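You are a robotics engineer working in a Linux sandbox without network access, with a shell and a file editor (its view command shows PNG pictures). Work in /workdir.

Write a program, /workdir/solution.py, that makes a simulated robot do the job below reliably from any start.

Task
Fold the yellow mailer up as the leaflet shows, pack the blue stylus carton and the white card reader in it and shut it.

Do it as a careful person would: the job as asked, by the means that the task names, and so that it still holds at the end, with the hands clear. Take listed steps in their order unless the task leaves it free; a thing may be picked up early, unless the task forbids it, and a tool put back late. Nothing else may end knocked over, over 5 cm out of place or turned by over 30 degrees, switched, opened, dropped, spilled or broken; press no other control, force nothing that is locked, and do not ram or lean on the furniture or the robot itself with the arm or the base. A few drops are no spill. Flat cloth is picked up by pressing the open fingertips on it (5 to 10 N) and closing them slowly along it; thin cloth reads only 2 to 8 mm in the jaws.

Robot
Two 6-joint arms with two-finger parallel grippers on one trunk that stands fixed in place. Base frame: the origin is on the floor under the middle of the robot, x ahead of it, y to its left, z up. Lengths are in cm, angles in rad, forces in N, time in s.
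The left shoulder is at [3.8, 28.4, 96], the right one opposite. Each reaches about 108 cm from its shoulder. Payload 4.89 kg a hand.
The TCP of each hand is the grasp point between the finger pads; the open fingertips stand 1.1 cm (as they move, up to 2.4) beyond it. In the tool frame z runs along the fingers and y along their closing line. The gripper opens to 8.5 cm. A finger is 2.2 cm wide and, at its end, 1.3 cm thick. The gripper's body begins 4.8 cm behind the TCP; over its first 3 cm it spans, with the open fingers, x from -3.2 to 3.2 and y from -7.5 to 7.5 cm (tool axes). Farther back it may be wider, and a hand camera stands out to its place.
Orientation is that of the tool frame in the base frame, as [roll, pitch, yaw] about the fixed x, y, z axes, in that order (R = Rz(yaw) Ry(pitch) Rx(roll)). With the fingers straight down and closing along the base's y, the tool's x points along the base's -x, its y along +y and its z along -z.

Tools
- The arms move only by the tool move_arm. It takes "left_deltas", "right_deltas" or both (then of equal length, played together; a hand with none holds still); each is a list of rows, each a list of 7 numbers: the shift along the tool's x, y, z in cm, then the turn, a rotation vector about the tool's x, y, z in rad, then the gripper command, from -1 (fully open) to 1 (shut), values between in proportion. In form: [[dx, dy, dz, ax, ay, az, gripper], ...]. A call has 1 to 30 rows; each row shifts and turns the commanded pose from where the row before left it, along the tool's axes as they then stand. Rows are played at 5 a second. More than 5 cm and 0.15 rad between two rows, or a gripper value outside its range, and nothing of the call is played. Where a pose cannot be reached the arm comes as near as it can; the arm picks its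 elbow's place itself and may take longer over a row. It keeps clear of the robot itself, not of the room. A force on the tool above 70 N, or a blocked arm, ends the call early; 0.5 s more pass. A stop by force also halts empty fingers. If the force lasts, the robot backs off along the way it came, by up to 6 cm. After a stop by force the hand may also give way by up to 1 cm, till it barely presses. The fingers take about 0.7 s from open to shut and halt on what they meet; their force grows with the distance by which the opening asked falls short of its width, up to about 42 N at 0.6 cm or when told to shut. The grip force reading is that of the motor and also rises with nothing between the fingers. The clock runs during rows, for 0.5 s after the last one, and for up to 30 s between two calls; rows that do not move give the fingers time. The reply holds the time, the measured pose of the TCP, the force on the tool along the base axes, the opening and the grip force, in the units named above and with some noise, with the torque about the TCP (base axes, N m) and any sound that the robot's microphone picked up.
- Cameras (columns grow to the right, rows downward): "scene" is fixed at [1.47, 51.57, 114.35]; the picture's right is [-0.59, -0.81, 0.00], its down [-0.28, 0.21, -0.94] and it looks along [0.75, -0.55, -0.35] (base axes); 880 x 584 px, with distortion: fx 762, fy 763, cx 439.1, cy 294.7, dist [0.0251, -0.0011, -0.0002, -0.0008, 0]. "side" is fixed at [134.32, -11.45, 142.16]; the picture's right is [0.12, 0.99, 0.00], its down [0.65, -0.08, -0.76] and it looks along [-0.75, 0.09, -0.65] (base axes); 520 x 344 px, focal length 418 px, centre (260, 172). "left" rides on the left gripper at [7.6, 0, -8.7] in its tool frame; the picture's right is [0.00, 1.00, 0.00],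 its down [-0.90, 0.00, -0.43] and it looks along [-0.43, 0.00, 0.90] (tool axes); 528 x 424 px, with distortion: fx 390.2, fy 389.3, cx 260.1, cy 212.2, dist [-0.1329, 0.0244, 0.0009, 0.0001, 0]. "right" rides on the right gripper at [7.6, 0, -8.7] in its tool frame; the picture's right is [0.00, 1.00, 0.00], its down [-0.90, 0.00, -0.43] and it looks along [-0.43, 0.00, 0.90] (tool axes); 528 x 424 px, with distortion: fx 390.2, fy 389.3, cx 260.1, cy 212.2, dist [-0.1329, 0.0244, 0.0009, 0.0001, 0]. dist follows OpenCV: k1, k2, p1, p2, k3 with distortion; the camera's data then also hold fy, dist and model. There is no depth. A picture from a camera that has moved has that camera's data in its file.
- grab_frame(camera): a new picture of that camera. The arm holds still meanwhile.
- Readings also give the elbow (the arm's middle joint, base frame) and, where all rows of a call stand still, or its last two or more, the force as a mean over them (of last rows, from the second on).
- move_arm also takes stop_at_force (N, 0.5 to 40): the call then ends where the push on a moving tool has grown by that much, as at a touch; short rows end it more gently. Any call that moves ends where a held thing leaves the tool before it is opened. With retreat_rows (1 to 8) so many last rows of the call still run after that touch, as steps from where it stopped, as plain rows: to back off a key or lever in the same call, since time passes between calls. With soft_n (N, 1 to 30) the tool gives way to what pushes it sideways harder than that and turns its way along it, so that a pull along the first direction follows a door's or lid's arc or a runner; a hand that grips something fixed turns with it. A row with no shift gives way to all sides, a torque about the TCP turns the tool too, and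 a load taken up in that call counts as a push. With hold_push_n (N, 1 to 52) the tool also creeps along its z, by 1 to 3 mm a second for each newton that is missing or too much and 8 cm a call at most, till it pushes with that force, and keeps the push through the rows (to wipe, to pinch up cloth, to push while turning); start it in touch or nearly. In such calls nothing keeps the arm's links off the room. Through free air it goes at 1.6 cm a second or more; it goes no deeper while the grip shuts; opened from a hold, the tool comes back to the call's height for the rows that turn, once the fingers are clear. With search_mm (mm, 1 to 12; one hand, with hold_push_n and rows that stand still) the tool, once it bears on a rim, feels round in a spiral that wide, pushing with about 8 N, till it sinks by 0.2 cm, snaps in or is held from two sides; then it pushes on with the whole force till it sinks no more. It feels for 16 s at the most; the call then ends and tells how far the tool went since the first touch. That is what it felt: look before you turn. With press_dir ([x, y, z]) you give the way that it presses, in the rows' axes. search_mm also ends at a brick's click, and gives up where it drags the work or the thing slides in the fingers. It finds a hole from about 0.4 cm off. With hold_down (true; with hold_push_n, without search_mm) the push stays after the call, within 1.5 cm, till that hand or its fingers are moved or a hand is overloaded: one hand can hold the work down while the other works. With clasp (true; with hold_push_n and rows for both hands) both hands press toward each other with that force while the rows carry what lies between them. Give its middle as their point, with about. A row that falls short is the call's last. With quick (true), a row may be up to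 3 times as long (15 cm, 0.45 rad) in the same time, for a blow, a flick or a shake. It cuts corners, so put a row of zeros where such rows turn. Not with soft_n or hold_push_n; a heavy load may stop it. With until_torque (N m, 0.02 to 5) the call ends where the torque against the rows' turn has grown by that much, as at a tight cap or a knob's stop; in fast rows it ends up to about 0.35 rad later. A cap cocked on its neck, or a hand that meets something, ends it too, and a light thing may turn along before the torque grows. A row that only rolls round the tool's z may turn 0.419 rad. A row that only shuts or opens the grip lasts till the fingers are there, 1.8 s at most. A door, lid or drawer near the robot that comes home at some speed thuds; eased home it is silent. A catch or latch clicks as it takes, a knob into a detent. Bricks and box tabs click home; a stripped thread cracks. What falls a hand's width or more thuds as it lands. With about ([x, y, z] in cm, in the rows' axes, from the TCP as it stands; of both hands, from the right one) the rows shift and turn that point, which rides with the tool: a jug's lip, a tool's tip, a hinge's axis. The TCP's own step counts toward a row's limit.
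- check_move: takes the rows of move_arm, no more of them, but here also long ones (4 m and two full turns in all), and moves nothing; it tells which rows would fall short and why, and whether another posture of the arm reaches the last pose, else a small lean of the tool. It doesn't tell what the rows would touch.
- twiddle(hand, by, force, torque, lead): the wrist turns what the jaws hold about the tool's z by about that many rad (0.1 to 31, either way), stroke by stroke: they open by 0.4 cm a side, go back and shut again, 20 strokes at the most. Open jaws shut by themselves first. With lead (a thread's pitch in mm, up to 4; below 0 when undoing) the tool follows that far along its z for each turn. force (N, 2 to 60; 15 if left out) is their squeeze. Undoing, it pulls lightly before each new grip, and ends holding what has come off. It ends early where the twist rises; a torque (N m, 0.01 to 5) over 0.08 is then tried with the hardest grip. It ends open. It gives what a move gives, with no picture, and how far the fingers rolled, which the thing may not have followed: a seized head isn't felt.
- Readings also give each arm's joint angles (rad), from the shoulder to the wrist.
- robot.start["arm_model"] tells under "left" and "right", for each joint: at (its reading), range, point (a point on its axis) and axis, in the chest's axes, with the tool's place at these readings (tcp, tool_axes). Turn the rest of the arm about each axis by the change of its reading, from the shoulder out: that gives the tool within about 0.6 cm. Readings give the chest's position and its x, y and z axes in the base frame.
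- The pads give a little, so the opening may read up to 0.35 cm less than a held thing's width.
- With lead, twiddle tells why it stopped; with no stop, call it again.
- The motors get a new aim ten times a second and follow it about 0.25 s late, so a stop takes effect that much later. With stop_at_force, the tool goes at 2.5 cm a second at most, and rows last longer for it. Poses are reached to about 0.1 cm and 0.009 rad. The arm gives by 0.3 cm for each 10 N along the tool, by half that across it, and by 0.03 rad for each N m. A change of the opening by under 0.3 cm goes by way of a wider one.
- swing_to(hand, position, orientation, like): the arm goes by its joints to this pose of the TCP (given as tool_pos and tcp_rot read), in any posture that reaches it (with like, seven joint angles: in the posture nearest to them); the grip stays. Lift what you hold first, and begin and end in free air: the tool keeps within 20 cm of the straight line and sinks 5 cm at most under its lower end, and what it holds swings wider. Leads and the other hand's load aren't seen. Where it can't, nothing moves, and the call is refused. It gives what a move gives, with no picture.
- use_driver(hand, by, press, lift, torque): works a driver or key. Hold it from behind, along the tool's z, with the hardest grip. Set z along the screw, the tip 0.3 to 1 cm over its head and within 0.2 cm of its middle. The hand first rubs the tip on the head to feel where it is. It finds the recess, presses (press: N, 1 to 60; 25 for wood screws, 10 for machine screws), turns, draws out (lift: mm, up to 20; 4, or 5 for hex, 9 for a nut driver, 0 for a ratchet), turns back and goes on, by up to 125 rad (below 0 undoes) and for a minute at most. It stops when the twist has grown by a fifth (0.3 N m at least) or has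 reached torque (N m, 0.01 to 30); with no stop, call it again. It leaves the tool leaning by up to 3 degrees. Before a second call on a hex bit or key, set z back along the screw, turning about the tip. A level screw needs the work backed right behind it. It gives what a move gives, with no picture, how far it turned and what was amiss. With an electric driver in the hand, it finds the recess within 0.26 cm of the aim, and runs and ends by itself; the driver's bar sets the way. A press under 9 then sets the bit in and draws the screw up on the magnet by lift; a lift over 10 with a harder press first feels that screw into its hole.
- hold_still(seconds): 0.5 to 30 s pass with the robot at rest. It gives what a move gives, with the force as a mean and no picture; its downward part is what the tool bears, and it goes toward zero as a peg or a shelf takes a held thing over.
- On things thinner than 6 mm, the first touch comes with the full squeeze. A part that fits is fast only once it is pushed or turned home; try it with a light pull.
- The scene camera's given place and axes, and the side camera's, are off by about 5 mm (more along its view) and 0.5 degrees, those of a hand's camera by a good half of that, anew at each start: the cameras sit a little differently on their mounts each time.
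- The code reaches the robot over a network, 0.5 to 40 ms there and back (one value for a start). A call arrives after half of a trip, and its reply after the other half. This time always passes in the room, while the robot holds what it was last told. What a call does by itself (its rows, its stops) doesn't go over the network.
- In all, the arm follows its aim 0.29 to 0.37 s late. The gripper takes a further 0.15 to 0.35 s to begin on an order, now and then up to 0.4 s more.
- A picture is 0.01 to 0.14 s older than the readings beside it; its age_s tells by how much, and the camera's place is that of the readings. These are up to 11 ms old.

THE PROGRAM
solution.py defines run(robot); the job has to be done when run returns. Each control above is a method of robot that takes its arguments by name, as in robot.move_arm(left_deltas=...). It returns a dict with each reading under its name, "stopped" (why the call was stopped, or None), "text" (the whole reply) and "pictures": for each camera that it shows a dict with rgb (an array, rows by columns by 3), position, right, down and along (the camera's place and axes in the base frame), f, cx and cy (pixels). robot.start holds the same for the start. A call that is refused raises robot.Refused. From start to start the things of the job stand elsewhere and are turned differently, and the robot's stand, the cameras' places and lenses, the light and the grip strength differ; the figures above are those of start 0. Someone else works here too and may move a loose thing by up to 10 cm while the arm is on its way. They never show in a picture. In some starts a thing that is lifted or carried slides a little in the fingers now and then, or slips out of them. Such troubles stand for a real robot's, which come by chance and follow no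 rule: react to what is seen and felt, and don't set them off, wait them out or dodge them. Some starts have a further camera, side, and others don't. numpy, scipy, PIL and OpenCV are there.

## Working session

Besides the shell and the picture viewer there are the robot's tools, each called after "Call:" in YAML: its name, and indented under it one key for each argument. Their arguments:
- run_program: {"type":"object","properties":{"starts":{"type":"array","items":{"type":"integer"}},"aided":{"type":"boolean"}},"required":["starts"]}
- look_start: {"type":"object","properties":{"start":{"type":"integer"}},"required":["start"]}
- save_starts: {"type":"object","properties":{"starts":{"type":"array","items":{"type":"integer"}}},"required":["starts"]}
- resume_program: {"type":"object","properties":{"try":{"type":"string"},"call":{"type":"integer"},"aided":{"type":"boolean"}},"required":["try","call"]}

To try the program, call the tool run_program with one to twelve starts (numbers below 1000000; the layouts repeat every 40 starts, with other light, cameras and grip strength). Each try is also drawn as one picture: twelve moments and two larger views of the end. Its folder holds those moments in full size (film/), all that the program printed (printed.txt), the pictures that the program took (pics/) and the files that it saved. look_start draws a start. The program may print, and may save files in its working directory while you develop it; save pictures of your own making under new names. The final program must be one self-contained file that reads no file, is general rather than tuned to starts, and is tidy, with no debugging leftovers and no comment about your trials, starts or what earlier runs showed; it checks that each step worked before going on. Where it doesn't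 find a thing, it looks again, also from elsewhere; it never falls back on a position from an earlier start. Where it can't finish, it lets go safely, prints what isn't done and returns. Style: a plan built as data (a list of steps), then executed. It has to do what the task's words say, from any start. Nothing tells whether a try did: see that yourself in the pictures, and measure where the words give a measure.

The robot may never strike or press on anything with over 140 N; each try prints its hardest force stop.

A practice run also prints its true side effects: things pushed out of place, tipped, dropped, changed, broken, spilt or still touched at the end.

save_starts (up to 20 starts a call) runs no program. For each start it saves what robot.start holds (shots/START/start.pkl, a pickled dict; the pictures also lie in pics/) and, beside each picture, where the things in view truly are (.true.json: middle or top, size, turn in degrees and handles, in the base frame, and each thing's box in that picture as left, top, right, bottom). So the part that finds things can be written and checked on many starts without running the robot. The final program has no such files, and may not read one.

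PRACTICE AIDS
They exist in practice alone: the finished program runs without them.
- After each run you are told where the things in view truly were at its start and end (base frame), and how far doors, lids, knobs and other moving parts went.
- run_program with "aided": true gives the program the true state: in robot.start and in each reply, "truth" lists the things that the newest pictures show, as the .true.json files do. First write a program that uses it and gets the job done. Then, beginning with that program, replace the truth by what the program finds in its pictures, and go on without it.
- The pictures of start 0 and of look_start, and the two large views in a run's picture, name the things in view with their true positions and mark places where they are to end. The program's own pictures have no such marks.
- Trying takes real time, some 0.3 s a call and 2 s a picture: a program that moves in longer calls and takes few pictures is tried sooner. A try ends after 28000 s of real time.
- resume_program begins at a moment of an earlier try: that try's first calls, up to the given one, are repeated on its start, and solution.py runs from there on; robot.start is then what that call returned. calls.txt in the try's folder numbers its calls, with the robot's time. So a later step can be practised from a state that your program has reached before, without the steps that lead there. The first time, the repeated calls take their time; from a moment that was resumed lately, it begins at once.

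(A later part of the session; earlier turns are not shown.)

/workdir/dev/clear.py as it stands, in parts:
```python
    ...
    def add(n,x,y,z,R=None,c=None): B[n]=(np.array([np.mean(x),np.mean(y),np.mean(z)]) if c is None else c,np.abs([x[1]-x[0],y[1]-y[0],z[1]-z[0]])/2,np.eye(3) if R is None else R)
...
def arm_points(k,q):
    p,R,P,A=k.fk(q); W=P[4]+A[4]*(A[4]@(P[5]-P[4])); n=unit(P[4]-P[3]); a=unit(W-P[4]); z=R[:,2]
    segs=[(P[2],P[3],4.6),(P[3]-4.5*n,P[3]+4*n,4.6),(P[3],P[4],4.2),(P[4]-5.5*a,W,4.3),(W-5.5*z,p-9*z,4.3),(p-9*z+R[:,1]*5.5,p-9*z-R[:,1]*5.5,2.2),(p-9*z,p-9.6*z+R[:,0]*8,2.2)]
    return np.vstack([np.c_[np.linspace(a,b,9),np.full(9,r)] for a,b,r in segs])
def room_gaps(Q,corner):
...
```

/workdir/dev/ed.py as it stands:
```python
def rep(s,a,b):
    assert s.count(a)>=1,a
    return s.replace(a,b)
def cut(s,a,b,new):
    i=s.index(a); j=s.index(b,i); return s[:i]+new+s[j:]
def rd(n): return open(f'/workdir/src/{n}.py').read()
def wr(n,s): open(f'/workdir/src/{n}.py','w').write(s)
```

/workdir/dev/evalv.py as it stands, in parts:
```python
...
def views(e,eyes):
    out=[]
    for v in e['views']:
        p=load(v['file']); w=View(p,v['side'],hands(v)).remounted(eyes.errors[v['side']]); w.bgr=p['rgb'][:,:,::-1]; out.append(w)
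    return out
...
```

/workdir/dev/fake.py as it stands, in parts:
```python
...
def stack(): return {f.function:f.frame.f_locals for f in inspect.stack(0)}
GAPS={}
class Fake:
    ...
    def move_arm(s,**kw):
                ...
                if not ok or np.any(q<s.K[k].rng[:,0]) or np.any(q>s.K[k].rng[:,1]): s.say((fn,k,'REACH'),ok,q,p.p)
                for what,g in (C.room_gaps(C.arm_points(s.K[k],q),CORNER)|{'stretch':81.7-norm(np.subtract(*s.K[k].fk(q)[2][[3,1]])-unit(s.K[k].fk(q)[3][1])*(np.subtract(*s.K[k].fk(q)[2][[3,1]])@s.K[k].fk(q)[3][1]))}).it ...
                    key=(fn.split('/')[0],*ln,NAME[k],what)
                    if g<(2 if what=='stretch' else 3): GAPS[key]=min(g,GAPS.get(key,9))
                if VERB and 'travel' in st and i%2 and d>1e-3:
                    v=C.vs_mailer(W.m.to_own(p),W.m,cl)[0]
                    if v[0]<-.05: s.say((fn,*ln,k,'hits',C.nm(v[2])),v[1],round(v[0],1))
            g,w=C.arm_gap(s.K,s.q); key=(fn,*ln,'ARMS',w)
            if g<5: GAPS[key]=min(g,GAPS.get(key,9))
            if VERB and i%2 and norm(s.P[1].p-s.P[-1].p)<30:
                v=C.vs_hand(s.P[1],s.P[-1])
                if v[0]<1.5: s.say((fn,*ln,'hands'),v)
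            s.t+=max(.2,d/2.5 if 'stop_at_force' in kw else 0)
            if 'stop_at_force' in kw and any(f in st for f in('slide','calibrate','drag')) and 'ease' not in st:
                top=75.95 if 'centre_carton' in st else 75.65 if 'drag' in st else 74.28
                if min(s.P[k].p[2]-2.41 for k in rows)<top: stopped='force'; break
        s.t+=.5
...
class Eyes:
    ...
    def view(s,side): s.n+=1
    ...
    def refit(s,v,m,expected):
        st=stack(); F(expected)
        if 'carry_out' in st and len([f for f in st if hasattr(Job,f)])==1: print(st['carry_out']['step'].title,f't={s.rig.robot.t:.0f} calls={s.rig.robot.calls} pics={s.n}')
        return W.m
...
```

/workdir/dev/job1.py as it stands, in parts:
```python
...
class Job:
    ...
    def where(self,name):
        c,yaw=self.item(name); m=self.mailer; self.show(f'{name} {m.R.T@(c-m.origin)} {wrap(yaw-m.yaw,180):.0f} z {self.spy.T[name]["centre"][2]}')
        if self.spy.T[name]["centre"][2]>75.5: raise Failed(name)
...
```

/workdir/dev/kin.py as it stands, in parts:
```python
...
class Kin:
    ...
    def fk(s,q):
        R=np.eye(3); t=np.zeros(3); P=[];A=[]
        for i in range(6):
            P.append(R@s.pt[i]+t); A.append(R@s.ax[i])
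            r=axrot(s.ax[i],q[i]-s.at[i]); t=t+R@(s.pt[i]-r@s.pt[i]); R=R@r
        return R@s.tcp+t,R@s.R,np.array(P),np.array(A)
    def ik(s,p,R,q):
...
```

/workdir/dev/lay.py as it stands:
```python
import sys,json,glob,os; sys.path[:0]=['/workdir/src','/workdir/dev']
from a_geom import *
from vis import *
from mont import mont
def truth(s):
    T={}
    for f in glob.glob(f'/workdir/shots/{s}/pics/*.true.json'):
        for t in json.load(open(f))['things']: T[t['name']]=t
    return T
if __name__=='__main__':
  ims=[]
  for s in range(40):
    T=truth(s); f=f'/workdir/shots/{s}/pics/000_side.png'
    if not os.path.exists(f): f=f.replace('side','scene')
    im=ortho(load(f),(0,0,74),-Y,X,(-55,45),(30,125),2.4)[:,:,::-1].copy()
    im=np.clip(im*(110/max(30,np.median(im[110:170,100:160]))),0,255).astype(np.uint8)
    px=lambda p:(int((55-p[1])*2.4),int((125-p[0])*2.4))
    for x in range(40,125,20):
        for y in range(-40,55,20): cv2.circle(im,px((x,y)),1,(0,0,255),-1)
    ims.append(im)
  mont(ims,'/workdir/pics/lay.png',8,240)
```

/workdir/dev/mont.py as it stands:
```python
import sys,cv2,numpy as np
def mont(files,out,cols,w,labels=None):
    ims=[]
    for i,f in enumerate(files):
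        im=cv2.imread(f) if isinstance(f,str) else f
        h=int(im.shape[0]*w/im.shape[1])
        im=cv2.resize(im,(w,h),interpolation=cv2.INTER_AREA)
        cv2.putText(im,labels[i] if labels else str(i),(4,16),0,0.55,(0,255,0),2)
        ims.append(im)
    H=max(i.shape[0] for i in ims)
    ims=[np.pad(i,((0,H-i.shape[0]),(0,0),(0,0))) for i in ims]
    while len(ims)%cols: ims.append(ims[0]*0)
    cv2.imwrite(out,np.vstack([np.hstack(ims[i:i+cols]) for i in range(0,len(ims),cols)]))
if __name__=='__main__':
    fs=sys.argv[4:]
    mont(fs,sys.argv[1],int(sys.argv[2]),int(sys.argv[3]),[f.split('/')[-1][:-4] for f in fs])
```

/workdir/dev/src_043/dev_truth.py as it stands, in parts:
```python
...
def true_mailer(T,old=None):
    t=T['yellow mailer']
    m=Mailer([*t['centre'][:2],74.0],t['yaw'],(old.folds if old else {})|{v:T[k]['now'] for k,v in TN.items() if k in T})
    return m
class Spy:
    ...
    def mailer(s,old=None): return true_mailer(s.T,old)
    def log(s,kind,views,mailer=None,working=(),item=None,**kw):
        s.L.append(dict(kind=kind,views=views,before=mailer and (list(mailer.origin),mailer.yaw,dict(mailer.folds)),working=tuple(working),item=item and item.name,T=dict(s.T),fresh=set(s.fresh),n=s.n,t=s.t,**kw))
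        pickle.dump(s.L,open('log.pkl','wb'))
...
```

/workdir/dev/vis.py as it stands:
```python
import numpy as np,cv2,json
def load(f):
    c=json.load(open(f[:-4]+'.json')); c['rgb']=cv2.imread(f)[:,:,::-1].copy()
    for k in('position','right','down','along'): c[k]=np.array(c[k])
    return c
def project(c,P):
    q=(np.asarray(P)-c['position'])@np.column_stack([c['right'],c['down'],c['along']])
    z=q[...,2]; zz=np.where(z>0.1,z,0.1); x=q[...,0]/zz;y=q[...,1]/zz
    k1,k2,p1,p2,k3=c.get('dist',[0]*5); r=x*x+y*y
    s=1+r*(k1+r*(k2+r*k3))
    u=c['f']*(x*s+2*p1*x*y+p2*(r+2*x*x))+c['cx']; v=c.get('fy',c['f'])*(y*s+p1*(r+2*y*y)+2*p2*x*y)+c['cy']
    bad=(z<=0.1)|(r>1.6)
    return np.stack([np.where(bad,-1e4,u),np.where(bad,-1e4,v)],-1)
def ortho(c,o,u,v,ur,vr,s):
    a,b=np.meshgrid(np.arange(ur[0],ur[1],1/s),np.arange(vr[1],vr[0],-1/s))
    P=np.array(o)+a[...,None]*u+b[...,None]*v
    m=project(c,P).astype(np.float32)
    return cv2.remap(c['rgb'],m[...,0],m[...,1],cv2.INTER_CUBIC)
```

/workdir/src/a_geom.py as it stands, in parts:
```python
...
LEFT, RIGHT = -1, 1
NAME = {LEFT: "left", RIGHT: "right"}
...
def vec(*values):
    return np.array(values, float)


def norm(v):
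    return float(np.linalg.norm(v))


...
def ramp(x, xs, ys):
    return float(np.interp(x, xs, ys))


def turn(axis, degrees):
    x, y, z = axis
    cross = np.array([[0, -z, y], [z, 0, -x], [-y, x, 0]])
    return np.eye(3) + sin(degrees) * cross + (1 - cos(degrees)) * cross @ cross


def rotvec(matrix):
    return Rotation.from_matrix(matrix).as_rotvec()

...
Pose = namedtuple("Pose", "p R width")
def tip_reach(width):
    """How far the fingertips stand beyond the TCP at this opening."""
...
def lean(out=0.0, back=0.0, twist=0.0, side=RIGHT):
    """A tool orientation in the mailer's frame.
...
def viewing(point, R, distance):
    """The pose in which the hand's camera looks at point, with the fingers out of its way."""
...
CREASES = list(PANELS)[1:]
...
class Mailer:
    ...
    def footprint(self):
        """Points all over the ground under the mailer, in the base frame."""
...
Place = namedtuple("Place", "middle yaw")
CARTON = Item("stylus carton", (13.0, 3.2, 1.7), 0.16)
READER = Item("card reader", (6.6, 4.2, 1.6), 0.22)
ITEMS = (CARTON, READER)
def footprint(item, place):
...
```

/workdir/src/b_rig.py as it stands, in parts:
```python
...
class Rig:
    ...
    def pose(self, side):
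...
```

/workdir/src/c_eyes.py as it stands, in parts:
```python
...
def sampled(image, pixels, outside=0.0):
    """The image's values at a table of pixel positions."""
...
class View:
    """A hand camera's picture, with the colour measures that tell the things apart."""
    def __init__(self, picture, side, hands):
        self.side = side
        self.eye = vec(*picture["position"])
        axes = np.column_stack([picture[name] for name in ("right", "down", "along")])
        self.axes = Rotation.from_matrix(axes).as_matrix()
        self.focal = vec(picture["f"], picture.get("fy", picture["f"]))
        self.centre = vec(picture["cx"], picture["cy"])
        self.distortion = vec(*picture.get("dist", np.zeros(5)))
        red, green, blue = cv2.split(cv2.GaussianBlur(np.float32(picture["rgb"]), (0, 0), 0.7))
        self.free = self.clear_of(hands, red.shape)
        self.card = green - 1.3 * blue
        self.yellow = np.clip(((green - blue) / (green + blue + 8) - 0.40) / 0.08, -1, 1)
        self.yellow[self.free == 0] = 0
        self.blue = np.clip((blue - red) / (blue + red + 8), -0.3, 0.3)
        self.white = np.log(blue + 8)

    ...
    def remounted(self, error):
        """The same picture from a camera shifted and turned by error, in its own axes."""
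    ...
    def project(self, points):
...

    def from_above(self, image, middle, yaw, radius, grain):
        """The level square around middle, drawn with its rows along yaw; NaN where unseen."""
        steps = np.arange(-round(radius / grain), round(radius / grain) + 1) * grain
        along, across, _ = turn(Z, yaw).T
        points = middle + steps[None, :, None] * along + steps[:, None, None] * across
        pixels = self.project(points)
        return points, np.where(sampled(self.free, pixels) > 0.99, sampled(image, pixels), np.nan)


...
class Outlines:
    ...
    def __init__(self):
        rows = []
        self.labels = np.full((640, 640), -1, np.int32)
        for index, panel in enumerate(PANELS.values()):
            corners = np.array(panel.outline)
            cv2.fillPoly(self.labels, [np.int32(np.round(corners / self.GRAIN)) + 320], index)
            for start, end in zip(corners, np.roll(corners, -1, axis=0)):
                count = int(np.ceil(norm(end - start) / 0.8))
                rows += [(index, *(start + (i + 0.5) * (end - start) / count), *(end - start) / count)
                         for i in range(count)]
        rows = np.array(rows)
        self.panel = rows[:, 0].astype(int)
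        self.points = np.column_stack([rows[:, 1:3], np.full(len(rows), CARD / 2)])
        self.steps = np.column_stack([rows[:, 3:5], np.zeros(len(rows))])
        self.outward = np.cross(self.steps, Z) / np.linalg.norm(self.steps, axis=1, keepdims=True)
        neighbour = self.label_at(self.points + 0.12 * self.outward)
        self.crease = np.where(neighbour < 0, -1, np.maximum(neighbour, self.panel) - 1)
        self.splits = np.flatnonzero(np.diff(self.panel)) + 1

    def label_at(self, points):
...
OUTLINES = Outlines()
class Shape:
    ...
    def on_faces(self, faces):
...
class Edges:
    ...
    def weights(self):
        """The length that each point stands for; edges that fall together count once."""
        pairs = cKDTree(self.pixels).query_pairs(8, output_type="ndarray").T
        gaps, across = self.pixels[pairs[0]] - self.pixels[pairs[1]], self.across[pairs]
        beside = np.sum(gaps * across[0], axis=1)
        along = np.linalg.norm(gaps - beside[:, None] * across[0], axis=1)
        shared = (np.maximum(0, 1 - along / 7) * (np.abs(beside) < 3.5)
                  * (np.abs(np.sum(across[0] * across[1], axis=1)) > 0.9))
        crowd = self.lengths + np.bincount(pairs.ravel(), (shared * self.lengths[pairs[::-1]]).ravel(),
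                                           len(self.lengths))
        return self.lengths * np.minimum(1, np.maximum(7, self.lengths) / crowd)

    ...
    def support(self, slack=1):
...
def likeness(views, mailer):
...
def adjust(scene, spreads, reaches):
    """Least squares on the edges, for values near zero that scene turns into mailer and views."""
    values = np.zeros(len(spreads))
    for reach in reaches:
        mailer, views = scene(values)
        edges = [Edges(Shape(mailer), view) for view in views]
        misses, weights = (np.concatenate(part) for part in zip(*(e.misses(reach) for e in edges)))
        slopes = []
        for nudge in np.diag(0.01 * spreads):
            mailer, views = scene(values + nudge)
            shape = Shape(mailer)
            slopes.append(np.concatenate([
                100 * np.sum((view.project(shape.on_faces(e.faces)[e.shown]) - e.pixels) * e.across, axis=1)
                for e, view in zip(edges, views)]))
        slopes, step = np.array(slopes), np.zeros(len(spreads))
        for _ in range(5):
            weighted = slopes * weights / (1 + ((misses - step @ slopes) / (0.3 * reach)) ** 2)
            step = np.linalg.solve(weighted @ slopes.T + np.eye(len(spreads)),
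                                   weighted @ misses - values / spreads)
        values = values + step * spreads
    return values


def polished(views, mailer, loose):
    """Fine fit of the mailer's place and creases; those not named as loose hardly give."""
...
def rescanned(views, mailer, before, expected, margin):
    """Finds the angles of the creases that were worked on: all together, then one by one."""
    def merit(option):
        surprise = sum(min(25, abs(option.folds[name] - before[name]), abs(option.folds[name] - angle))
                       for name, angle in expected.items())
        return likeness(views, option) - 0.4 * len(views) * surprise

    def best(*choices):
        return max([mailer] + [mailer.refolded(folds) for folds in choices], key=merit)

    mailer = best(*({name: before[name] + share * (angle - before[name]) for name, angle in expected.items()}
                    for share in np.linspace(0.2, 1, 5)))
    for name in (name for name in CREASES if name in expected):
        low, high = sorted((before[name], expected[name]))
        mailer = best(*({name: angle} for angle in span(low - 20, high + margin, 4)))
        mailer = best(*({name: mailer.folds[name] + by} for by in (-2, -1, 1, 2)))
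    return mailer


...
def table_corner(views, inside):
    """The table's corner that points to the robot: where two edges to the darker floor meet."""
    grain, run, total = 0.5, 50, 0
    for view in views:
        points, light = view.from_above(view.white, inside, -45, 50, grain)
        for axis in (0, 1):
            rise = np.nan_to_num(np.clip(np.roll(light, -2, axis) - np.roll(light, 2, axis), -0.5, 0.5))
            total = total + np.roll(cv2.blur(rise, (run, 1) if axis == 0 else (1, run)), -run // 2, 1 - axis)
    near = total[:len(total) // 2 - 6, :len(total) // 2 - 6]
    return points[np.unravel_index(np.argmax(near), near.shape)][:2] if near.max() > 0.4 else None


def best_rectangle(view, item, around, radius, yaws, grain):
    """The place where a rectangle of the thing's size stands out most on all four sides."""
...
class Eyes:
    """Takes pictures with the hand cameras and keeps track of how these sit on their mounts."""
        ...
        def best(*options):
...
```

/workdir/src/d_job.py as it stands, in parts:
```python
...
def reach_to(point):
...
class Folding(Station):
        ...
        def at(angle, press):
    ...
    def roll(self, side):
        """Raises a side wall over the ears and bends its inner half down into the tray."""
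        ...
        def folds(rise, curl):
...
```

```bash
            self.centre_carton()
            self.inspect(CARTON)
        if CARTON in self.stowed:
            self.nudge_carton()
            self.inspect(CARTON)

    def carton_is_packed(self):
        if CARTON not in self.stowed:
            return False
        (u, v, _), yaw = self.stowed[CARTON]
        return abs(u) < 0.75 and -2.8 < v < -1 and abs(yaw) < 8

    def pack_reader(self):
        if READER in self.carried and self.inspect(READER):
            return
        self.pick_up(READER, True, -17, 0.7)
        goal = self.bring_over(READER, 2.5, lean(0, -17), 0.8)
        self.travel(RIGHT, shifted(goal, vec(0, -0.5, 6.5)), speed=BRISK)
        self.release(goal)
        self.inspect(READER)

    def reader_is_packed(self):
        return READER in self.stowed


# ---------------------------------------------------------------- shutting

class Shutting(Station):
    """Folds the lid's wings and tuck flap and brings the lid down."""

    def astride_lid(self, side, u, height, behind, width, out):
        """Fingers astride the upright lid from the side, the rear one this far behind it."""
        point, normal = self.mailer.spot("lid", height, side * u)
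        R = self.mailer.placing("lid")[0] @ turn(X, -90) @ lean(out, 0, 90, side)
        return tips_at(point + normal * (behind - width / 2), R, width)

    def steady(self, side):
        """Holds the tray down by the outer rim of a side wall, clear of the lid."""
        pose = tips_at((9.4 * side, -0.3, 5.95), lean(17, 0, 90, side), 6.5)
        self.travel(side, shifted(pose, vec(6 * side, 0, 8)), shifted(pose, 2 * Z))
        self.land(side, pose, 30)
        self.confirm_hold(side)

    def fold_tuck(self, side):
        def pushing(angle):
            R = lean(10, ramp(angle, (80, 130), (0, -12)), 90, side)
            return self.on_face({"tuck": angle}, "tuck", 3.4, 1.5 * side, R)

        start, end = min(self.fold("tuck") - 22, 30), 122
        first, last = pushing(start), pushing(40)
        self.travel(side, shifted(first, vec(14 * side, 0, 6)), shifted(first, 4 * Z), first)
        self.stroke(side, [pushing(a) for a in (*span(start, end, 8), end)])
        self.stroke(side, [pushing(a) for a in span(end, 40, 15)] + [shifted(last, 3 * Z)], BRISK)
        self.travel(side, shifted(last, vec(14 * side, 0, 4)))

    def fold_wing(self, side):
        """Turns a wing in with a fingertip, then squeezes it toward the lid to set the crease."""
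        name, outward = ("wing", side), side * X

        def pushing(angle):
            return self.on_face({name: angle}, name, 3.4, 5.0, lean(45, 0, 90, side))

        def astride(u, behind, width):
            return self.astride_lid(side, u, 3.7, behind, width, 48)

        start = self.fold(name) - 20
        first = pushing(start)
        self.travel(side, shifted(first, 9 * (outward + Z)), shifted(first, 4 * outward), first)
        self.stroke(side, [pushing(a) for a in span(start, 130, 8)])
        self.stroke(side, [shifted(pushing(130), 6 * outward), astride(12.5, 0.9, 4)], BRISK)
        self.stroke(side, [astride(5.2, 0.9, 4)])
        gap = max(0.5, 0.95 - 0.15 * self.pinches[side])
        self.pinches[side] += 1
        self.stroke(side, [astride(5.2, 0, gap)] * 5 + [astride(5.2, 0, 6.2)] * 3, 0.35)
        self.travel(side, astride(5.2, 0.8, 7), astride(15, 0.8, 7), speed=BRISK)
        self.travel(side, shifted(astride(17, 0.8, 7), 6 * Z))

    def fold_tuck_and_wing(self, side):
        """Works on one side of the lid while the other hand holds it by its flat wing."""
        def astride(u, width):
            return self.astride_lid(-side, u, 1.9, (width - CARD) / 2, width, 70)

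        self.travel(-side, shifted(astride(20, 4), 8 * Z), astride(15, 4))
        self.travel(-side, astride(6.5, 4), speed=BRISK)
        self.stroke(-side, [astride(6.5, 0)] * 5)
        self.confirm_hold(-side)
        if self.fold("tuck") < TUCK_SET:
            self.fold_tuck(side)
        if self.fold(("wing", side)) < WING_SET:
            self.fold_wing(side)
        self.rest(side)
        self.stroke(-side, [astride(6.5, 4)] * 4)
        self.travel(-side, astride(16, 4), shifted(astride(18, 4), 4 * Z), speed=BRISK)

    def fold_last_wing(self, side):
        self.steady(-side)
        self.fold_wing(side)
        self.rest(side)
        self.leave(-side)

    def shut(self, side):
        """One finger brings the lid down while the other guides the tuck flap in."""
        def closing(tilt):
            wall = ramp(tilt, (0, 20), (self.fold("back"), 90))
            mailer = self.mailer.refolded({"back": wall, "lid": tilt + 90 - wall,
                                           "tuck": ramp(tilt, (48, 56), (52, 112))})
            lid = mailer.spot("lid", 7.4, 1.5 * side)[0]
            tuck = mailer.spot("tuck", 2.9, 1.5 * side)[0]
            slope = np.degrees(np.arctan2(tuck[2] - lid[2], lid[1] - tuck[1]))
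            back = np.clip(slope + ramp(tilt, (47, 51), (4, 0)), -30, ramp(tilt, (0, 40), (6, 18)))
            width = min(8.3, norm(lid - tuck) + ramp(tilt, (44, 48, 66, 74), (3.3, 0, 0, 2.5)))
            middle = lid + vec(0, -cos(back), sin(back)) * width / 2
            return tips_at(middle, lean(0, back, 90, side), width)

        self.steady(-side)
        start = min(self.fold("lid") + self.fold("back") - 100, 30)
        first = closing(start)
        self.travel(side, shifted(first, vec(12 * side, 0, 7)), shifted(first, 6 * Z), first)
        if self.rig.feel(self.in_base(side, map(closing, span(start, 44, 5))), 10, 0.5):
            raise Failed("the lid has caught on something")
        tilts = (*span(44, 48, 0.6), 48, *span(48, 56, 0.5), *span(56, 90, 3))
        self.stroke(side, map(closing, tilts), 0.5)
        self.rig.push_down(side, 15, rows=20)
        self.let_go(side)
        self.rest(side)
        self.leave(-side)

    def press_lid(self, side):
        """Presses a lid home whose flaps are already in."""
        pose = tips_on(self.mailer.spot("lid", 8.3)[0], Z, lean(0, -10))
        self.travel(side, shifted(pose, 6 * Z), shifted(pose, 1.5 * Z))
        self.rig.feel(self.in_base(side, [shifted(pose, -4 * Z)]), 12)
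        self.rig.push_down(side, 20, rows=30)
        self.let_go(side)


class Job(Folding, Packing, Shutting):
    """All the work. Each piece starts from what was last seen, so that it can be repeated."""


# ---------------------------------------------------------------- the plan

def ears(side, angle):
    return {("front ear", side): angle, ("back ear", side): angle}


def both(name, angle):
    return {(name, side): angle for side in NAME}


def rolled_wall(side):
    return dict(zip(side_wall(side), (90, 85, 95))) | ears(side, 90)


# "usual" holds the angles at which a step leaves the creases that it bends. It is done when
# those under "least" are seen folded that far and its check, if it has one, holds.
Step = namedtuple("Step", "title action usual least check", defaults=({}, {}, None))
SAGGED = {"front": 76, "back": 72}
LID_UP = {"back": 85, "lid": 0}
SHUT = {"front": 85, "back": 90, "lid": 90, "tuck": 88}
TRIES = 4

PLAN = [
    Step("find the blank and the things", Job.survey, check=Job.has_found_all),
    Step("lay the blank square", Job.lay_square, check=Job.lies_square),
    Step("take its measure", Job.calibrate, check=lambda job: job.eyes.calibrated),
    Step("clear room around it", Job.clear_bench, check=Job.bench_is_clear),
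    Step("raise the front wall", Job.raise_front,
         usual={"front": 86} | both("front ear", -30), least={"front": 80}),
    Step("raise the back wall", Job.raise_back,
         usual={"front": 84, "back": 84, "lid": 0, "tuck": 15} | both("back ear", -10),
         least={"back": 79}),
    Step("turn the right ears in", lambda job: job.turn_ears(RIGHT),
         usual=SAGGED | ears(RIGHT, 81), least=ears(RIGHT, 70)),
    Step("turn the left ears in", lambda job: job.turn_ears(LEFT),
         usual=SAGGED | ears(LEFT, 81), least=ears(LEFT, 70)),
    Step("roll the left wall over its ears", lambda job: job.roll_first_side(LEFT),
         usual=rolled_wall(LEFT), check=lambda job: job.rolled(LEFT)),
    Step("roll the right wall over its ears", lambda job: job.roll_second_side(RIGHT),
         usual=rolled_wall(RIGHT), check=lambda job: job.rolled(RIGHT)),
    Step("pack the stylus carton", Job.pack_carton, check=Job.carton_is_packed),
    Step("pack the card reader", Job.pack_reader, check=Job.reader_is_packed),
    Step("fold the tuck flap and the left wing", lambda job: job.fold_tuck_and_wing(LEFT),
         usual=LID_UP | {"tuck": 62, ("wing", LEFT): 92},
         least={"tuck": TUCK_SET, ("wing", LEFT): WING_SET}),
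    Step("fold the right wing", lambda job: job.fold_last_wing(RIGHT),
         usual=LID_UP | {("wing", RIGHT): 92}, least={("wing", RIGHT): WING_SET}),
    Step("tuck the lid in", lambda job: job.shut(RIGHT), usual=SHUT, least={"lid": 65, "tuck": 80}),
    Step("press it home", lambda job: job.press_lid(RIGHT), usual=SHUT, least={"lid": 85}),
]


def is_done(job, step):
    return (all(job.fold(name) >= angle for name, angle in step.least.items())
            and (step.check is None or step.check(job)))


def work(job, step):
    if job.eyes.calibrated:
        job.get_ready()
    step.action(job)


def review(job, step):
    if job.mailer:
        job.look(step.usual)


def attempt(job, step, part):
    """Runs a part of a step; after a mishap it lets go and says so. Tells whether it went well."""
    try:
        part(job, step)
    except (Failed, job.rig.robot.Refused) as mishap:
        print(f"{step.title}: {mishap}")
        job.withdraw()
        return False
    return True


def carry_out(job, step):
    """Does a step, looks at the outcome, and tries again; tells whether it came right."""
    for _ in range(TRIES):
        if is_done(job, step):
            return True
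        attempt(job, step, work)
        if not any(attempt(job, step, review) for _ in range(2)):
            return False
    return is_done(job, step)


def run(robot):
    job = Job(robot)
    for number, step in enumerate(PLAN):
        if not carry_out(job, step):
            print(f"Stopped. Not done: {'; '.join(rest.title for rest in PLAN[number:])}.")
            return
    print("The mailer is folded, packed and shut.")
E
python3 - <<'E'
import sys; sys.path[:0]=['/workdir/dev']
from ed import *
s=rd('a_geom')
s=rep(s,'''    def to_base(self, pose):
        return Pose(self.origin + self.R @ pose.p, self.R @ pose.R, pose.width)
''','''    def point(self, own):
        return self.origin + self.R @ own

    def to_base(self, pose):
        return Pose(self.point(pose.p), self.R @ pose.R, pose.width)
''')
s=rep(s,'''    def placing(self, name):''','''    def lies_as(self, other, shift, swing):
        return norm(self.origin - other.origin) < shift and abs(wrap(self.yaw - other.yaw)) < swing

    def placing(self, name):''')
s=rep(s,'''Item = namedtuple("Item", "name size")''','''Item = namedtuple("Item", "name size contrast")  # contrast: how much it stands out at the least''')
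s=rep(s,'(13.0, 3.2, 1.7))','(13.0, 3.2, 1.7), 0.16)')
s=rep(s,'(6.6, 4.2, 1.6))','(6.6, 4.2, 1.6), 0.22)')
wr('a_geom',s)
s=rd('b_rig')
s=rep(s,'''    def force(self, side):
        return vec(*self.reading[NAME[side] + "_ft_force"])
''','''    def has_grip(self):
        """Whether the right hand's fingers still stand as wide as the thing that they took."""
        return abs(self.pose(RIGHT).width - self.taken_at.width + 0.1) < 0.5
''')
s=rep(s,'''    def travel(self, paths, speed=FAST):
        """Moves through free air and comes to rest at the end of the paths."""
        for _ in range(2):''','''    def travel(self, paths, speed=FAST, slack=0.6):
        """Moves through free air and comes to rest within slack of the end of the paths."""
        for near in (0.6, slack):''')
s=rep(s,"path[-1].p) < 0.6 for","path[-1].p) < near for")
wr('b_rig',s)
s=rd('c_eyes')
s=rep(s,"return place if score > 0.22 else None","return place if score > item.contrast else None")
wr('c_eyes',s)
t=open('/workdir/dev/trace.py').read()
t=t.replace("s.force(k)","vec(*s.reading[NAME[k]+'_ft_force'])"); open('/workdir/dev/trace.py','w').write(t)
for f in ('watch.py',):
    t=open('/workdir/dev/'+f).read()
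    t=t.replace("        co0(job,step)\n        if step is PLAN[0]: print('corner',job.corner)","        r=co0(job,step)\n        if step is PLAN[0]: print('corner',job.corner)\n        return r"); open('/workdir/dev/'+f,'w').write(t)
t=open('/workdir/dev/x1base.py').read(); t=t.replace("    _co(job,step)","    return _co(job,step)"); open('/workdir/dev/x1base.py','w').write(t)
E
awk 'length>100 {print FILENAME": "FNR": "$0}' src/[abcd]_*.py; grep -n "\.force(" src/*.py dev/*.py | head
```

```text
src/c_eyes.py: 13:     balls = [((x, sign * (pose.width / 2 + out), tip_reach(pose.width) - back), radius + 0.4 * whole)
src/c_eyes.py: 73:         return self.centre + self.focal * np.stack([x * scale + 2 * p1 * x * y + p2 * (r + 2 * x * x),
src/c_eyes.py: 74:                                                     y * scale + 2 * p2 * x * y + p1 * (r + 2 * y * y)], -1)
src/c_eyes.py: 99:                 rows += [(index, *(start + (i + 0.5) * (end - start) / count), *(end - start) / count)
src/c_eyes.py: 148:         hits = (OUTLINES.label_at(eyes + share[..., None] * ways) == panels) & (panels != OUTLINES.panel)
src/c_eyes.py: 182:         crowd = self.lengths + np.bincount(pairs.ravel(), (shared * self.lengths[pairs[::-1]]).ravel(),
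src/c_eyes.py: 214:         return best - reach - 1 + fine, np.clip(peak - 0.35, 0, 1) * self.weights() / np.where(self.backed, 10, 6)
src/c_eyes.py: 231:     return sum(e.lengths @ e.support(slack) for e in edges) / max(300, sum(e.lengths.sum() for e in edges))
src/c_eyes.py: 246:                 100 * np.sum((view.project(shape.on_faces(e.faces)[e.shown]) - e.pixels) * e.across, axis=1)
src/c_eyes.py: 272:         surprise = sum(min(25, abs(option.folds[name] - before[name]), abs(option.folds[name] - angle))
src/c_eyes.py: 279:     mailer = best(*({name: before[name] + share * (angle - before[name]) for name, angle in expected.items()}
src/c_eyes.py: 289:     """Searches the views for a mailer that is folded like this one and turned by about one of swings."""
src/c_eyes.py: 306:             spots.append((stats[largest, cv2.CC_STAT_AREA], view.eye + ray * (height - view.eye[2]) / ray[2]))
src/c_eyes.py: 326:             rise = np.nan_to_num(np.clip(np.roll(light, -2, axis) - np.roll(light, 2, axis), -0.5, 0.5))
src/c_eyes.py: 327:             total = total + np.roll(cv2.blur(rise, (run, 1) if axis == 0 else (1, run)), -run // 2, 1 - axis)
src/c_eyes.py: 346:             sides += [np.roll(mean, sign * inner, axis) - np.roll(mean, sign * outer, axis) for sign in (-1, 1)]
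src/c_eyes.py: 360:         found.append(best_rectangle(view, item, rough.middle, 0.8, rough.yaw + np.arange(-5, 6), 0.06))
src/c_eyes.py: 384:         return View(picture, side, {hand: self.rig.pose(hand) for hand in NAME}).remounted(self.errors[side])
src/c_eyes.py: 415:                 guess = polished(views, rescanned(views, guess, mailer.folds, loose, margin), expected)
dev/job1.py:12:        self.spy.show(tag+' '+' '.join(f'F{NAME[s][0]}={np.round(self.mailer.R.T@self.rig.force(s),0)}' for s in sides))
dev/job1_034.py:12:        self.spy.show(tag+' '+' '.join(f'F{NAME[s][0]}={np.round(self.mailer.R.T@self.rig.force(s),0)}' for s in sides))
dev/res.py:13:        spy.grab_frame(camera='scene'); spy.show(f' {tag} F'+' '.join(str(np.round(job.mailer.R.T@job.rig.force(k))) for k in NAME)+f' w{job.rig.pose(RIGHT).width:.1f}')
```

```bash
cd /workdir && export OMP_NUM_THREADS=1 && python3 - <<'E'
import sys; sys.path[:0]=['/workdir/dev']
from ed import *
s=rd('c_eyes')
s=rep(s,'''    balls = [((x, sign * (pose.width / 2 + out), tip_reach(pose.width) - back), radius + 0.4 * whole)
''','''    reach = tip_reach(pose.width)
    balls = [((x, sign * (pose.width / 2 + out), reach - back), radius + 0.4 * whole)
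''')
s=cut(s,'''        return self.centre + self.focal * np.stack([x * scale''','''
    def from_above''','''        bent = [x * scale + 2 * p1 * x * y + p2 * (r + 2 * x * x),
                y * scale + 2 * p2 * x * y + p1 * (r + 2 * y * y)]
        return self.centre + self.focal * np.stack(bent, -1)
''')
s=cut(s,'''                rows += [(index, *(start''','''        rows = np.array(rows)''','''                step = (end - start) / count
                rows += [(index, *(start + (i + 0.5) * step), *step) for i in range(count)]
''')
s=rep(s,'''        hits = (OUTLINES.label_at(eyes + share[..., None] * ways) == panels) & (panels != OUTLINES.panel)
        return np.where(hits, share, np.inf).min(axis=0)''','''        hits = OUTLINES.label_at(eyes + share[..., None] * ways) == panels
        return np.where(hits & (panels != OUTLINES.panel), share, np.inf).min(axis=0)''')
s=cut(s,'''        crowd = self.lengths + np.bincount''','''        return self.lengths * np.minimum''','''        doubled = (shared * self.lengths[pairs[::-1]]).ravel()
        crowd = self.lengths + np.bincount(pairs.ravel(), doubled, len(self.lengths))
''')
s=rep(s,'''        return best - reach - 1 + fine, np.clip(peak - 0.35, 0, 1) * self.weights() / np.where(self.backed, 10, 6)''','''        sureness = np.clip(peak - 0.35, 0, 1) * self.weights() / np.where(self.backed, 10, 6)
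        return best - reach - 1 + fine, sureness

    def drift(self, shape, view):
        """How far aside each edge comes to lie with a slightly different shape or view."""
        pixels = view.project(shape.on_faces(self.faces)[self.shown])
        return np.sum((pixels - self.pixels) * self.across, axis=1)''')
s=rep(s,'''    return sum(e.lengths @ e.support(slack) for e in edges) / max(300, sum(e.lengths.sum() for e in edges))''','''    total = sum(e.lengths.sum() for e in edges)
    return sum(e.lengths @ e.support(slack) for e in edges) / max(300, total)''')
s=cut(s,'''            slopes.append(np.concatenate([''','''        slopes, step =''','''            slopes.append(100 * np.concatenate([e.drift(shape, v) for e, v in zip(edges, views)]))
''')
s=cut(s,'''        surprise = sum(min(25''','''        return likeness(views, option)''','''        surprise = sum(min(25, *np.abs(option.folds[name] - vec(before[name], angle)))
                       for name, angle in expected.items())
''')
s=cut(s,'''    mailer = best(*({name: before[name] + share''','''    for name in (name for name in CREASES''','''    mailer = best(*({name: (1 - share) * before[name] + share * expected[name] for name in expected}
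                    for share in np.linspace(0.2, 1, 5)))
''')
s=rep(s,'''"""Searches the views for a mailer that is folded like this one and turned by about one of swings."""''','''"""Searches the views for a mailer folded like this one and turned by about one of swings."""''')
s=rep(s,'''            spots.append((stats[largest, cv2.CC_STAT_AREA], view.eye + ray * (height - view.eye[2]) / ray[2]))''','''            point = view.eye + ray * (height - view.eye[2]) / ray[2]
            spots.append((stats[largest, cv2.CC_STAT_AREA], point))''')
s=cut(s,'''            rise = np.nan_to_num(np.clip(np.roll(light''','''    near = total''','''            rise = np.clip(np.roll(light, -2, axis) - np.roll(light, 2, axis), -0.5, 0.5)
            mean = cv2.blur(np.nan_to_num(rise), (run, 1) if axis == 0 else (1, run))
            total = total + np.roll(mean, -run // 2, 1 - axis)
''')
s=rep(s,'''            sides += [np.roll(mean, sign * inner, axis) - np.roll(mean, sign * outer, axis) for sign in (-1, 1)]''','''            sides += [np.roll(mean, sign * inner, axis) - np.roll(mean, sign * outer, axis)
                      for sign in (-1, 1)]''')
s=rep(s,'''        found.append(best_rectangle(view, item, rough.middle, 0.8, rough.yaw + np.arange(-5, 6), 0.06))''','''        yaws = rough.yaw + np.arange(-5, 6)
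        found.append(best_rectangle(view, item, rough.middle, 0.8, yaws, 0.06))''')
s=rep(s,'''        return View(picture, side, {hand: self.rig.pose(hand) for hand in NAME}).remounted(self.errors[side])''','''        hands = {hand: self.rig.pose(hand) for hand in NAME}
        return View(picture, side, hands).remounted(self.errors[side])''')
s=rep(s,'''                guess = polished(views, rescanned(views, guess, mailer.folds, loose, margin), expected)''','''                guess = rescanned(views, guess, mailer.folds, loose, margin)
                guess = polished(views, guess, expected)''')
wr('c_eyes',s)
f=open('dev/fake.py').read()
f=f.replace("if 'carry_out' in st and len([f for f in st if hasattr(Job,f)])==1","if 'review' in st").replace("if g<5: GAPS[key]","if g<1: GAPS[key]")
open('dev/fake.py','w').write(f)
E
awk 'length>100 {print FILENAME": "FNR": "$0}' src/[abcd]_*.py; (python3 dev/fake.py 8 46.2 15.8 v > /tmp/a.txt 2>&1 &  python3 dev/fake.py 7 35.5 11.7 v > /tmp/b.txt 2>&1; wait); cat /tmp/a.txt; echo; grep -v t= /tmp/b.txt; cat dev/evalr.py
```

```text
find the blank and the things t=7 calls=3 pics=5
   slid [66.36 10.8  74.  ] -43.0
   slid [64.25 15.25 74.  ] -85.3
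   slid [64.2  15.74 74.  ] -89.52999999999999
lay the blank square t=46 calls=18 pics=13
take its measure t=80 calls=30 pics=23
      pry/stroke 414 hands (np.float64(1.4363540153377716), 'box', 'cam')
      overfold/stroke 424 hands (np.float64(1.3773615995521007), 'body0', 'cam')
raise the front wall t=134 calls=52 pics=27
      swing_back_up 468 -1 hits lid pad- -0.2
raise the back wall t=238 calls=89 pics=32
turn the right ears in t=283 calls=106 pics=35
turn the left ears in t=328 calls=123 pics=38
roll the left wall over its ears t=413 calls=153 pics=43
roll the right wall over its ears t=479 calls=178 pics=47
      release 697 1 hits lid outer- -0.5
      release 697 1 hits tuck outer- -0.5
pack the stylus carton t=571 calls=223 pics=59
pack the card reader t=600 calls=235 pics=64
      fold_wing 817 -1 hits wingL link+ -0.5
fold the tuck flap and the left wing t=646 calls=253 pics=67
      fold_wing 817 1 hits wingR link- -0.5
fold the right wing t=679 calls=268 pics=70
tuck the lid in t=716 calls=282 pics=73
The mailer is folded, packed and shut.
GAPS pry 410 left stretch 1.3; raise_back 496 left stretch 1.9; overfold 423 left stretch 1.9; set_upright 546 left stretch 1.6; set_upright 549 left stretch 1.6

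   slid [57.11  6.94 74.  ] -51.0
   slid [55.09 11.19 74.  ] -86.1
      pry/stroke 414 hands (np.float64(1.4363540153377539), 'box', 'cam')
      overfold/stroke 424 hands (np.float64(1.3773615995521054), 'body0', 'cam')
      swing_back_up 468 -1 hits lid pad- -0.2
      release 697 1 hits lid outer- -0.5
      release 697 1 hits tuck outer- -0.5
      fold_wing 817 -1 hits wingL link+ -0.5
      fold_wing 817 1 hits wingR link- -0.5
The mailer is folded, packed and shut.
GAPS 
"""evalr.py RUN[,RUN] [from to] : replay logged refits; print those that differ from the truth"""
from evalv import *
lo,hi=(int(sys.argv[2]),int(sys.argv[3])) if len(sys.argv)>3 else (0,9999)
for run in sys.argv[1].split(','):
    L=log(run); eyes=Eyes(None); print(run); ims=[]; lb=[]
    for e in L:
        if e['kind']!='refit' or not lo<=e['n']<=hi or not any(e['errors'][1]): continue
        eyes.errors=e['errors']; eyes.calibrated=True; vs=views(e,eyes); t0=time.time(); b=Mailer(*e['before'])
        m=eyes.refit(vs,b,e['expected']); dt=time.time()-t0
        if 'yellow mailer' not in e['T']: t=m
        else: t=true_mailer(e['T'])
        if m is None: print(e['n'],'LOST'); continue
        d=diff(m,t,5); a=agreement(vs,m)
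        if len(d.split())>1 or a<.87 or hi<9999 or norm(m.origin[:2]-t.origin[:2])>.3: print(e['n'],len(vs),f'a{a:.2f} {dt:.0f}s',d)
        if hi<9999: ims+=[draw(v,m) for v in vs]; lb+=[str(e['n'])]*len(vs)
    if ims: mont(ims[:8],'/tmp/m.png',min(4,len(ims)),400,lb)
```

```bash
cd /workdir/dev && export OMP_NUM_THREADS=1 && (python3 evalr.py 043_start53 > /tmp/a.txt 2>&1 & python3 - <<'E'
from evalv import *
import clear as C
exec(open('/workdir/src/b_rig.py').read()); exec(open('/workdir/src/d_job.py').read())
for corner in ((35,12),(39,8.5),(46.2,16),(42.7,19.6),(39,15.4)):
    out=[]
    for offset in ((50, -22), (36, -14), (60, -10), (58, -34), (25, 4)):
        point=vec(*np.add(corner,offset),74); P=viewing(point,turn(Z,-90)@lean(0,ramp(reach_to(point),(92,110),(-5,-20))),55)
        k=C.KIN[RIGHT]; q=k.at.copy(); p0,R0=k.fk(q)[:2]; w=rotvec(P.R@R0.T)
        for f in(.25,.5,.75,1): q,ok=k.ik(p0+(P.p-p0)*f,Rotation.from_rotvec(w*f).as_matrix()@R0,q)
        out.append(f"{ok} q3={q[2]:.2f} z{P.p[2]:.0f} {min(C.room_gaps(C.arm_points(k,q),corner).values()):.0f}")
    print(corner,out)
# false-positive level: search where the thing is not
for run in('043_start53','043_start48'):
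    L=log(run); eyes=Eyes(None); worst={CARTON:[],READER:[]}; good={CARTON:[],READER:[]}
    for e in L:
        if e['kind']=='find' and len(e['views'])==1:
            v=views(e,eyes)[-1]
            for item,key in((CARTON,'blue stylus carton'),(READER,'white card reader')):
                t=e['T'][key]; c=vec(*t['centre'][:2],t['foot_top_z'][1])
                for around in (c,c+(0,22,0),c+(-18,-18,0),c+(14,30,0)):
                    s0,p=best_rectangle(v,item,around,12,range(0,180,6),0.23)
                    s1,p=best_rectangle(v,item,p.middle,0.8,p.yaw+np.arange(-5,6),0.06)
                    if norm(p.middle-c)>2.5: worst[item].append(round(float(s1),2))
                    elif e['item']==item.name: good[item].append(round(float(s1),2))
    for item in ITEMS: print(run,item.name,'false',sorted(worst[item])[-5:],'true',good[item])
E
wait; cat /tmp/a.txt)
```

```text
(35, 12) ['True q3=1.19 z113 38', 'True q3=1.40 z113 44', 'True q3=0.88 z111 41', 'True q3=1.09 z113 28', 'True q3=1.15 z113 41']
(39, 8.5) ['True q3=1.11 z113 39', 'True q3=1.38 z113 44', 'True q3=0.93 z110 41', 'True q3=0.99 z113 28', 'True q3=1.19 z113 41']
(46.2, 16) ['True q3=0.94 z112 39', 'True q3=1.01 z113 44', 'True q3=0.82 z107 37', 'True q3=1.03 z110 28', 'True q3=0.73 z113 41']
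(42.7, 19.6) ['True q3=0.90 z112 38', 'True q3=1.02 z113 44', 'True q3=0.82 z107 37', 'True q3=1.00 z111 28', 'True q3=0.66 z113 41']
(39, 15.4) ['True q3=0.98 z113 38', 'True q3=1.23 z113 44', 'True q3=0.87 z109 39', 'True q3=0.98 z113 28', 'True q3=0.95 z113 41']
043_start53 stylus carton false [0.03, 0.04, 0.04, 0.04, 0.08] true [0.23, 0.23, 0.28, 0.28, 0.29, 0.3]
043_start53 card reader false [0.17, 0.17, 0.17, 0.22, 0.27] true [0.44, 0.44, 0.53, 0.55, 1.0]
043_start48 stylus carton false [0.05, 0.05, 0.05, 0.06, 0.06] true [0.23, 0.23, 0.23, 0.24, 0.23, 0.23, 0.25, 0.25, 0.24, 0.32, 0.3, 0.31]
043_start48 card reader false [0.26, 0.27, 0.27, 0.27, 0.28] true [0.49, 0.52, 0.9]
043_start53
91 1 a0.88 0s d(-0.08,-0.10,-0.2) front87/81
97 1 a0.90 1s d(-0.09,-0.07,-0.2) front86/81
207 2 a0.88 6s d(-0.06,0.02,-0.5) feL83/89 beL83/89
212 1 a0.85 0s d(-0.08,0.04,-0.7) feL83/90 beL83/90
218 1 a0.85 1s d(-0.04,-0.02,0.3) feL83/90 beL83/90
238 2 a0.86 6s d(0.01,0.05,-0.1) feL83/89 beL83/89
251 1 a0.88 0s d(0.03,0.03,-0.0) feL83/89 beL83/89
268 2 a0.89 0s d(0.01,0.02,-0.2) feL83/89 beL83/89
281 1 a0.91 0s d(0.01,0.02,-0.1) feL83/89 beL83/89
291 2 a0.88 0s d(0.01,0.04,-0.2) feL83/89 beL83/89
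295 1 a0.91 0s d(0.02,0.10,-0.1) feL83/89 beL83/89
312 2 a0.90 4s d(0.03,0.09,0.2) feL83/89 beL83/89
317 1 a0.88 0s d(-0.20,0.02,0.3) feL83/89 beL83/89
331 2 a0.89 4s d(0.00,-0.02,-0.4) feL83/89 beL84/89
336 1 a0.86 0s d(-0.29,0.06,-0.1) lid-6/-1 feL83/89 beL84/89
349 2 a0.93 5s d(-0.15,0.06,0.1) feL84/89 beL84/89
```

```bash
cd /workdir/dev && export OMP_NUM_THREADS=1 && python3 - <<'E'
from evalv import *
from lay import truth
res={CARTON:[],READER:[]}; ims=[]
for s in range(40):
    st=pickle.load(open(f'/workdir/shots/{s}/start.pkl','rb')); T=truth(s)
    H={k:Pose(vec(*st[NAME[k]+'_tool_pos']),Rotation.from_euler('xyz',st[NAME[k]+'_tcp_rot']).as_matrix(),8.5) for k in NAME}
    for side in NAME:
        v=View(st['pictures'][NAME[side]],side,H)
        for item,key in((CARTON,'blue stylus carton'),(READER,'white card reader')):
            t=T[key]; c=vec(*t['centre'][:2],74+item.size[2])
            fp=footprint(item,Place(c,t['yaw'])); fp=c[:2]+(fp-c[:2])*1.6
            px=v.project(np.c_[fp,np.full(len(fp),c[2])])
            if sampled(v.free,px[:,None]).min()<.99: continue
            s0,p=best_rectangle(v,item,c,3,range(0,180,6),0.23)
            s1,p=best_rectangle(v,item,p.middle,0.8,p.yaw+np.arange(-5,6),0.06)
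            res[item].append((round(float(s1),2),s,int(np.median(st['pictures'][NAME[side]]['rgb']))))
for item in ITEMS: print(item.name,sorted(res[item]))
for run in('043_start53','043_start48'):
    L=log(run); eyes=Eyes(None)
    for e in L:
        if e['kind']=='find' and len(e['views'])==1:
            v=views(e,eyes)[-1]; item=READER
            t=e['T']['white card reader']; c=vec(*t['centre'][:2],t['foot_top_z'][1])
            for around in (c+(0,22,0),c+(-18,-18,0),c+(14,30,0)):
                s0,p=best_rectangle(v,item,around,12,range(0,180,6),0.23)
                s1,p=best_rectangle(v,item,p.middle,0.8,p.yaw+np.arange(-5,6),0.06)
                if s1>.2 and norm(p.middle-c)>2.5:
                    im=v.bgr.copy(); fp=footprint(item,p); 
                    for q in v.project(np.c_[fp,np.full(len(fp),c[2])]): cv2.circle(im,tuple(q.astype(int)),1,(0,0,255),-1)
                    ims.append(im)
mont(ims[:8],'/workdir/pics/m.png',4,330)
E
```

```text
stylus carton [(0.23, 2, 73), (0.25, 35, 78), (0.27, 6, 67), (0.3, 23, 67)]
card reader [(0.41, 26, 78), (0.43, 35, 78), (0.45, 24, 71), (0.46, 1, 71), (0.46, 33, 83), (0.47, 9, 80), (0.47, 15, 96), (0.47, 16, 66), (0.47, 28, 65), (0.47, 36, 73), (0.48, 11, 69), (0.48, 32, 49), (0.49, 10, 84), (0.49, 39, 79), (0.5, 8, 71), (0.52, 4, 65), (0.52, 12, 89)]
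```

View /workdir/pics/m.png

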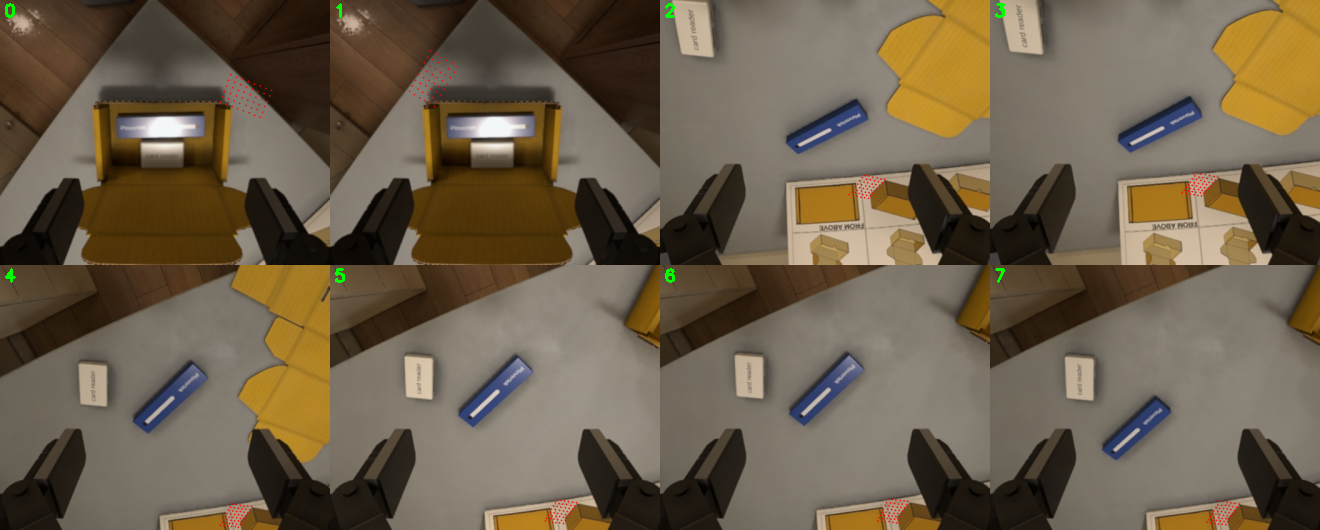

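```bash
cd /workdir/dev && export OMP_NUM_THREADS=1 && python3 - <<'E'
from evalv import *
import glob
for run in sorted(os.listdir('/workdir/runs'))[-14:]:
    try: L=log(run)
    except Exception as x: continue
    eyes=Eyes(None)
    for e in L:
        if e['kind']=='find' and e['radius']==6:
            v=views(e,eyes)[-1]; item=READER
            s0,p=best_rectangle(v,item,e['around'],6,range(0,180,6),0.21)
            s1,p=best_rectangle(v,item,p.middle,0.8,p.yaw+np.arange(-5,6),0.06)
            m=true_mailer(e['T']); print(run,e['n'],e['item'],round(float(s1),2),m.R.T@(p.middle-m.origin))
E
```

```text
043_start48 284 stylus carton 0.48 [ 1.99 -0.88  1.96]
043_start48 299 stylus carton 0.42 [ 0.39 -0.76  1.96]
043_start48 305 stylus carton 0.42 [-3.33 -1.7   1.96]
043_start48 322 card reader 0.9 [-0.33  2.4   1.86]
043_start53 259 stylus carton 0.45 [-3.03 -0.35  1.95]
043_start53 265 stylus carton 0.43 [-3.01 -1.37  1.95]
043_start53 288 card reader 1.0 [0.11 3.08 1.85]
```

```bash
cd /workdir/dev && export OMP_NUM_THREADS=1 && python3 - <<'E'
import sys; sys.path[:0]=['/workdir/dev']
from ed import *
s=rd('c_eyes')
s=rep(s,"self.white = np.log(blue + 8)","self.white = np.log(np.minimum(red, blue) + 8)")
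wr('c_eyes',s)
E
python3 - <<'E'
from evalv import *
for run in ('043_start48','043_start53'):
    L=log(run); eyes=Eyes(None); good=[]; bad=[]
    for e in L:
        if e['kind']=='survey': print(table_corner(views(e,eyes),true_mailer(e['T']).origin))
        if e['kind']=='find' and e['radius']==6:
            v=views(e,eyes)[-1]; item=READER
            s0,p=best_rectangle(v,item,e['around'],6,range(0,180,6),0.21)
            s1,p=best_rectangle(v,item,p.middle,0.8,p.yaw+np.arange(-5,6),0.06)
            m=true_mailer(e['T']); print(run,e['n'],e['item'],round(float(s1),2),m.R.T@(p.middle-m.origin))
        elif e['kind']=='find' and len(e['views'])==1:
            v=views(e,eyes)[-1]; item=READER
            t=e['T']['white card reader']; c=vec(*t['centre'][:2],t['foot_top_z'][1])
            for around in (c,c+(0,22,0),c+(-18,-18,0),c+(14,30,0)):
                s0,p=best_rectangle(v,item,around,12,range(0,180,6),0.23)
                s1,p=best_rectangle(v,item,p.middle,0.8,p.yaw+np.arange(-5,6),0.06)
                (bad if norm(p.middle-c)>2.5 else good).append(round(float(s1),2))
    print(sorted(bad)[-4:],sorted(good))
E
```

```text
[45.97 16.61]
043_start48 284 stylus carton 0.46 [ 1.98 -0.82  1.96]
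043_start48 299 stylus carton 0.43 [ 0.39 -0.76  1.96]
043_start48 305 stylus carton 0.41 [-1.65 -1.4   1.96]
043_start48 322 card reader 0.9 [-0.33  2.4   1.86]
[0.27, 0.27, 0.27, 0.28] [0.05, 0.07, 0.49, 0.49, 0.51, 0.51, 0.51, 0.52, 0.52, 0.52, 0.52]
[42.83 19.4 ]
[42.83 19.4 ]
043_start53 259 stylus carton 0.43 [-1.45 -0.39  1.95]
043_start53 265 stylus carton 0.4 [-1.44 -1.12  1.95]
043_start53 288 card reader 1.0 [0.11 3.08 1.85]
[0.2, 0.21, 0.21, 0.21] [0.44, 0.44, 0.44, 0.44, 0.52, 0.53, 0.55]
```

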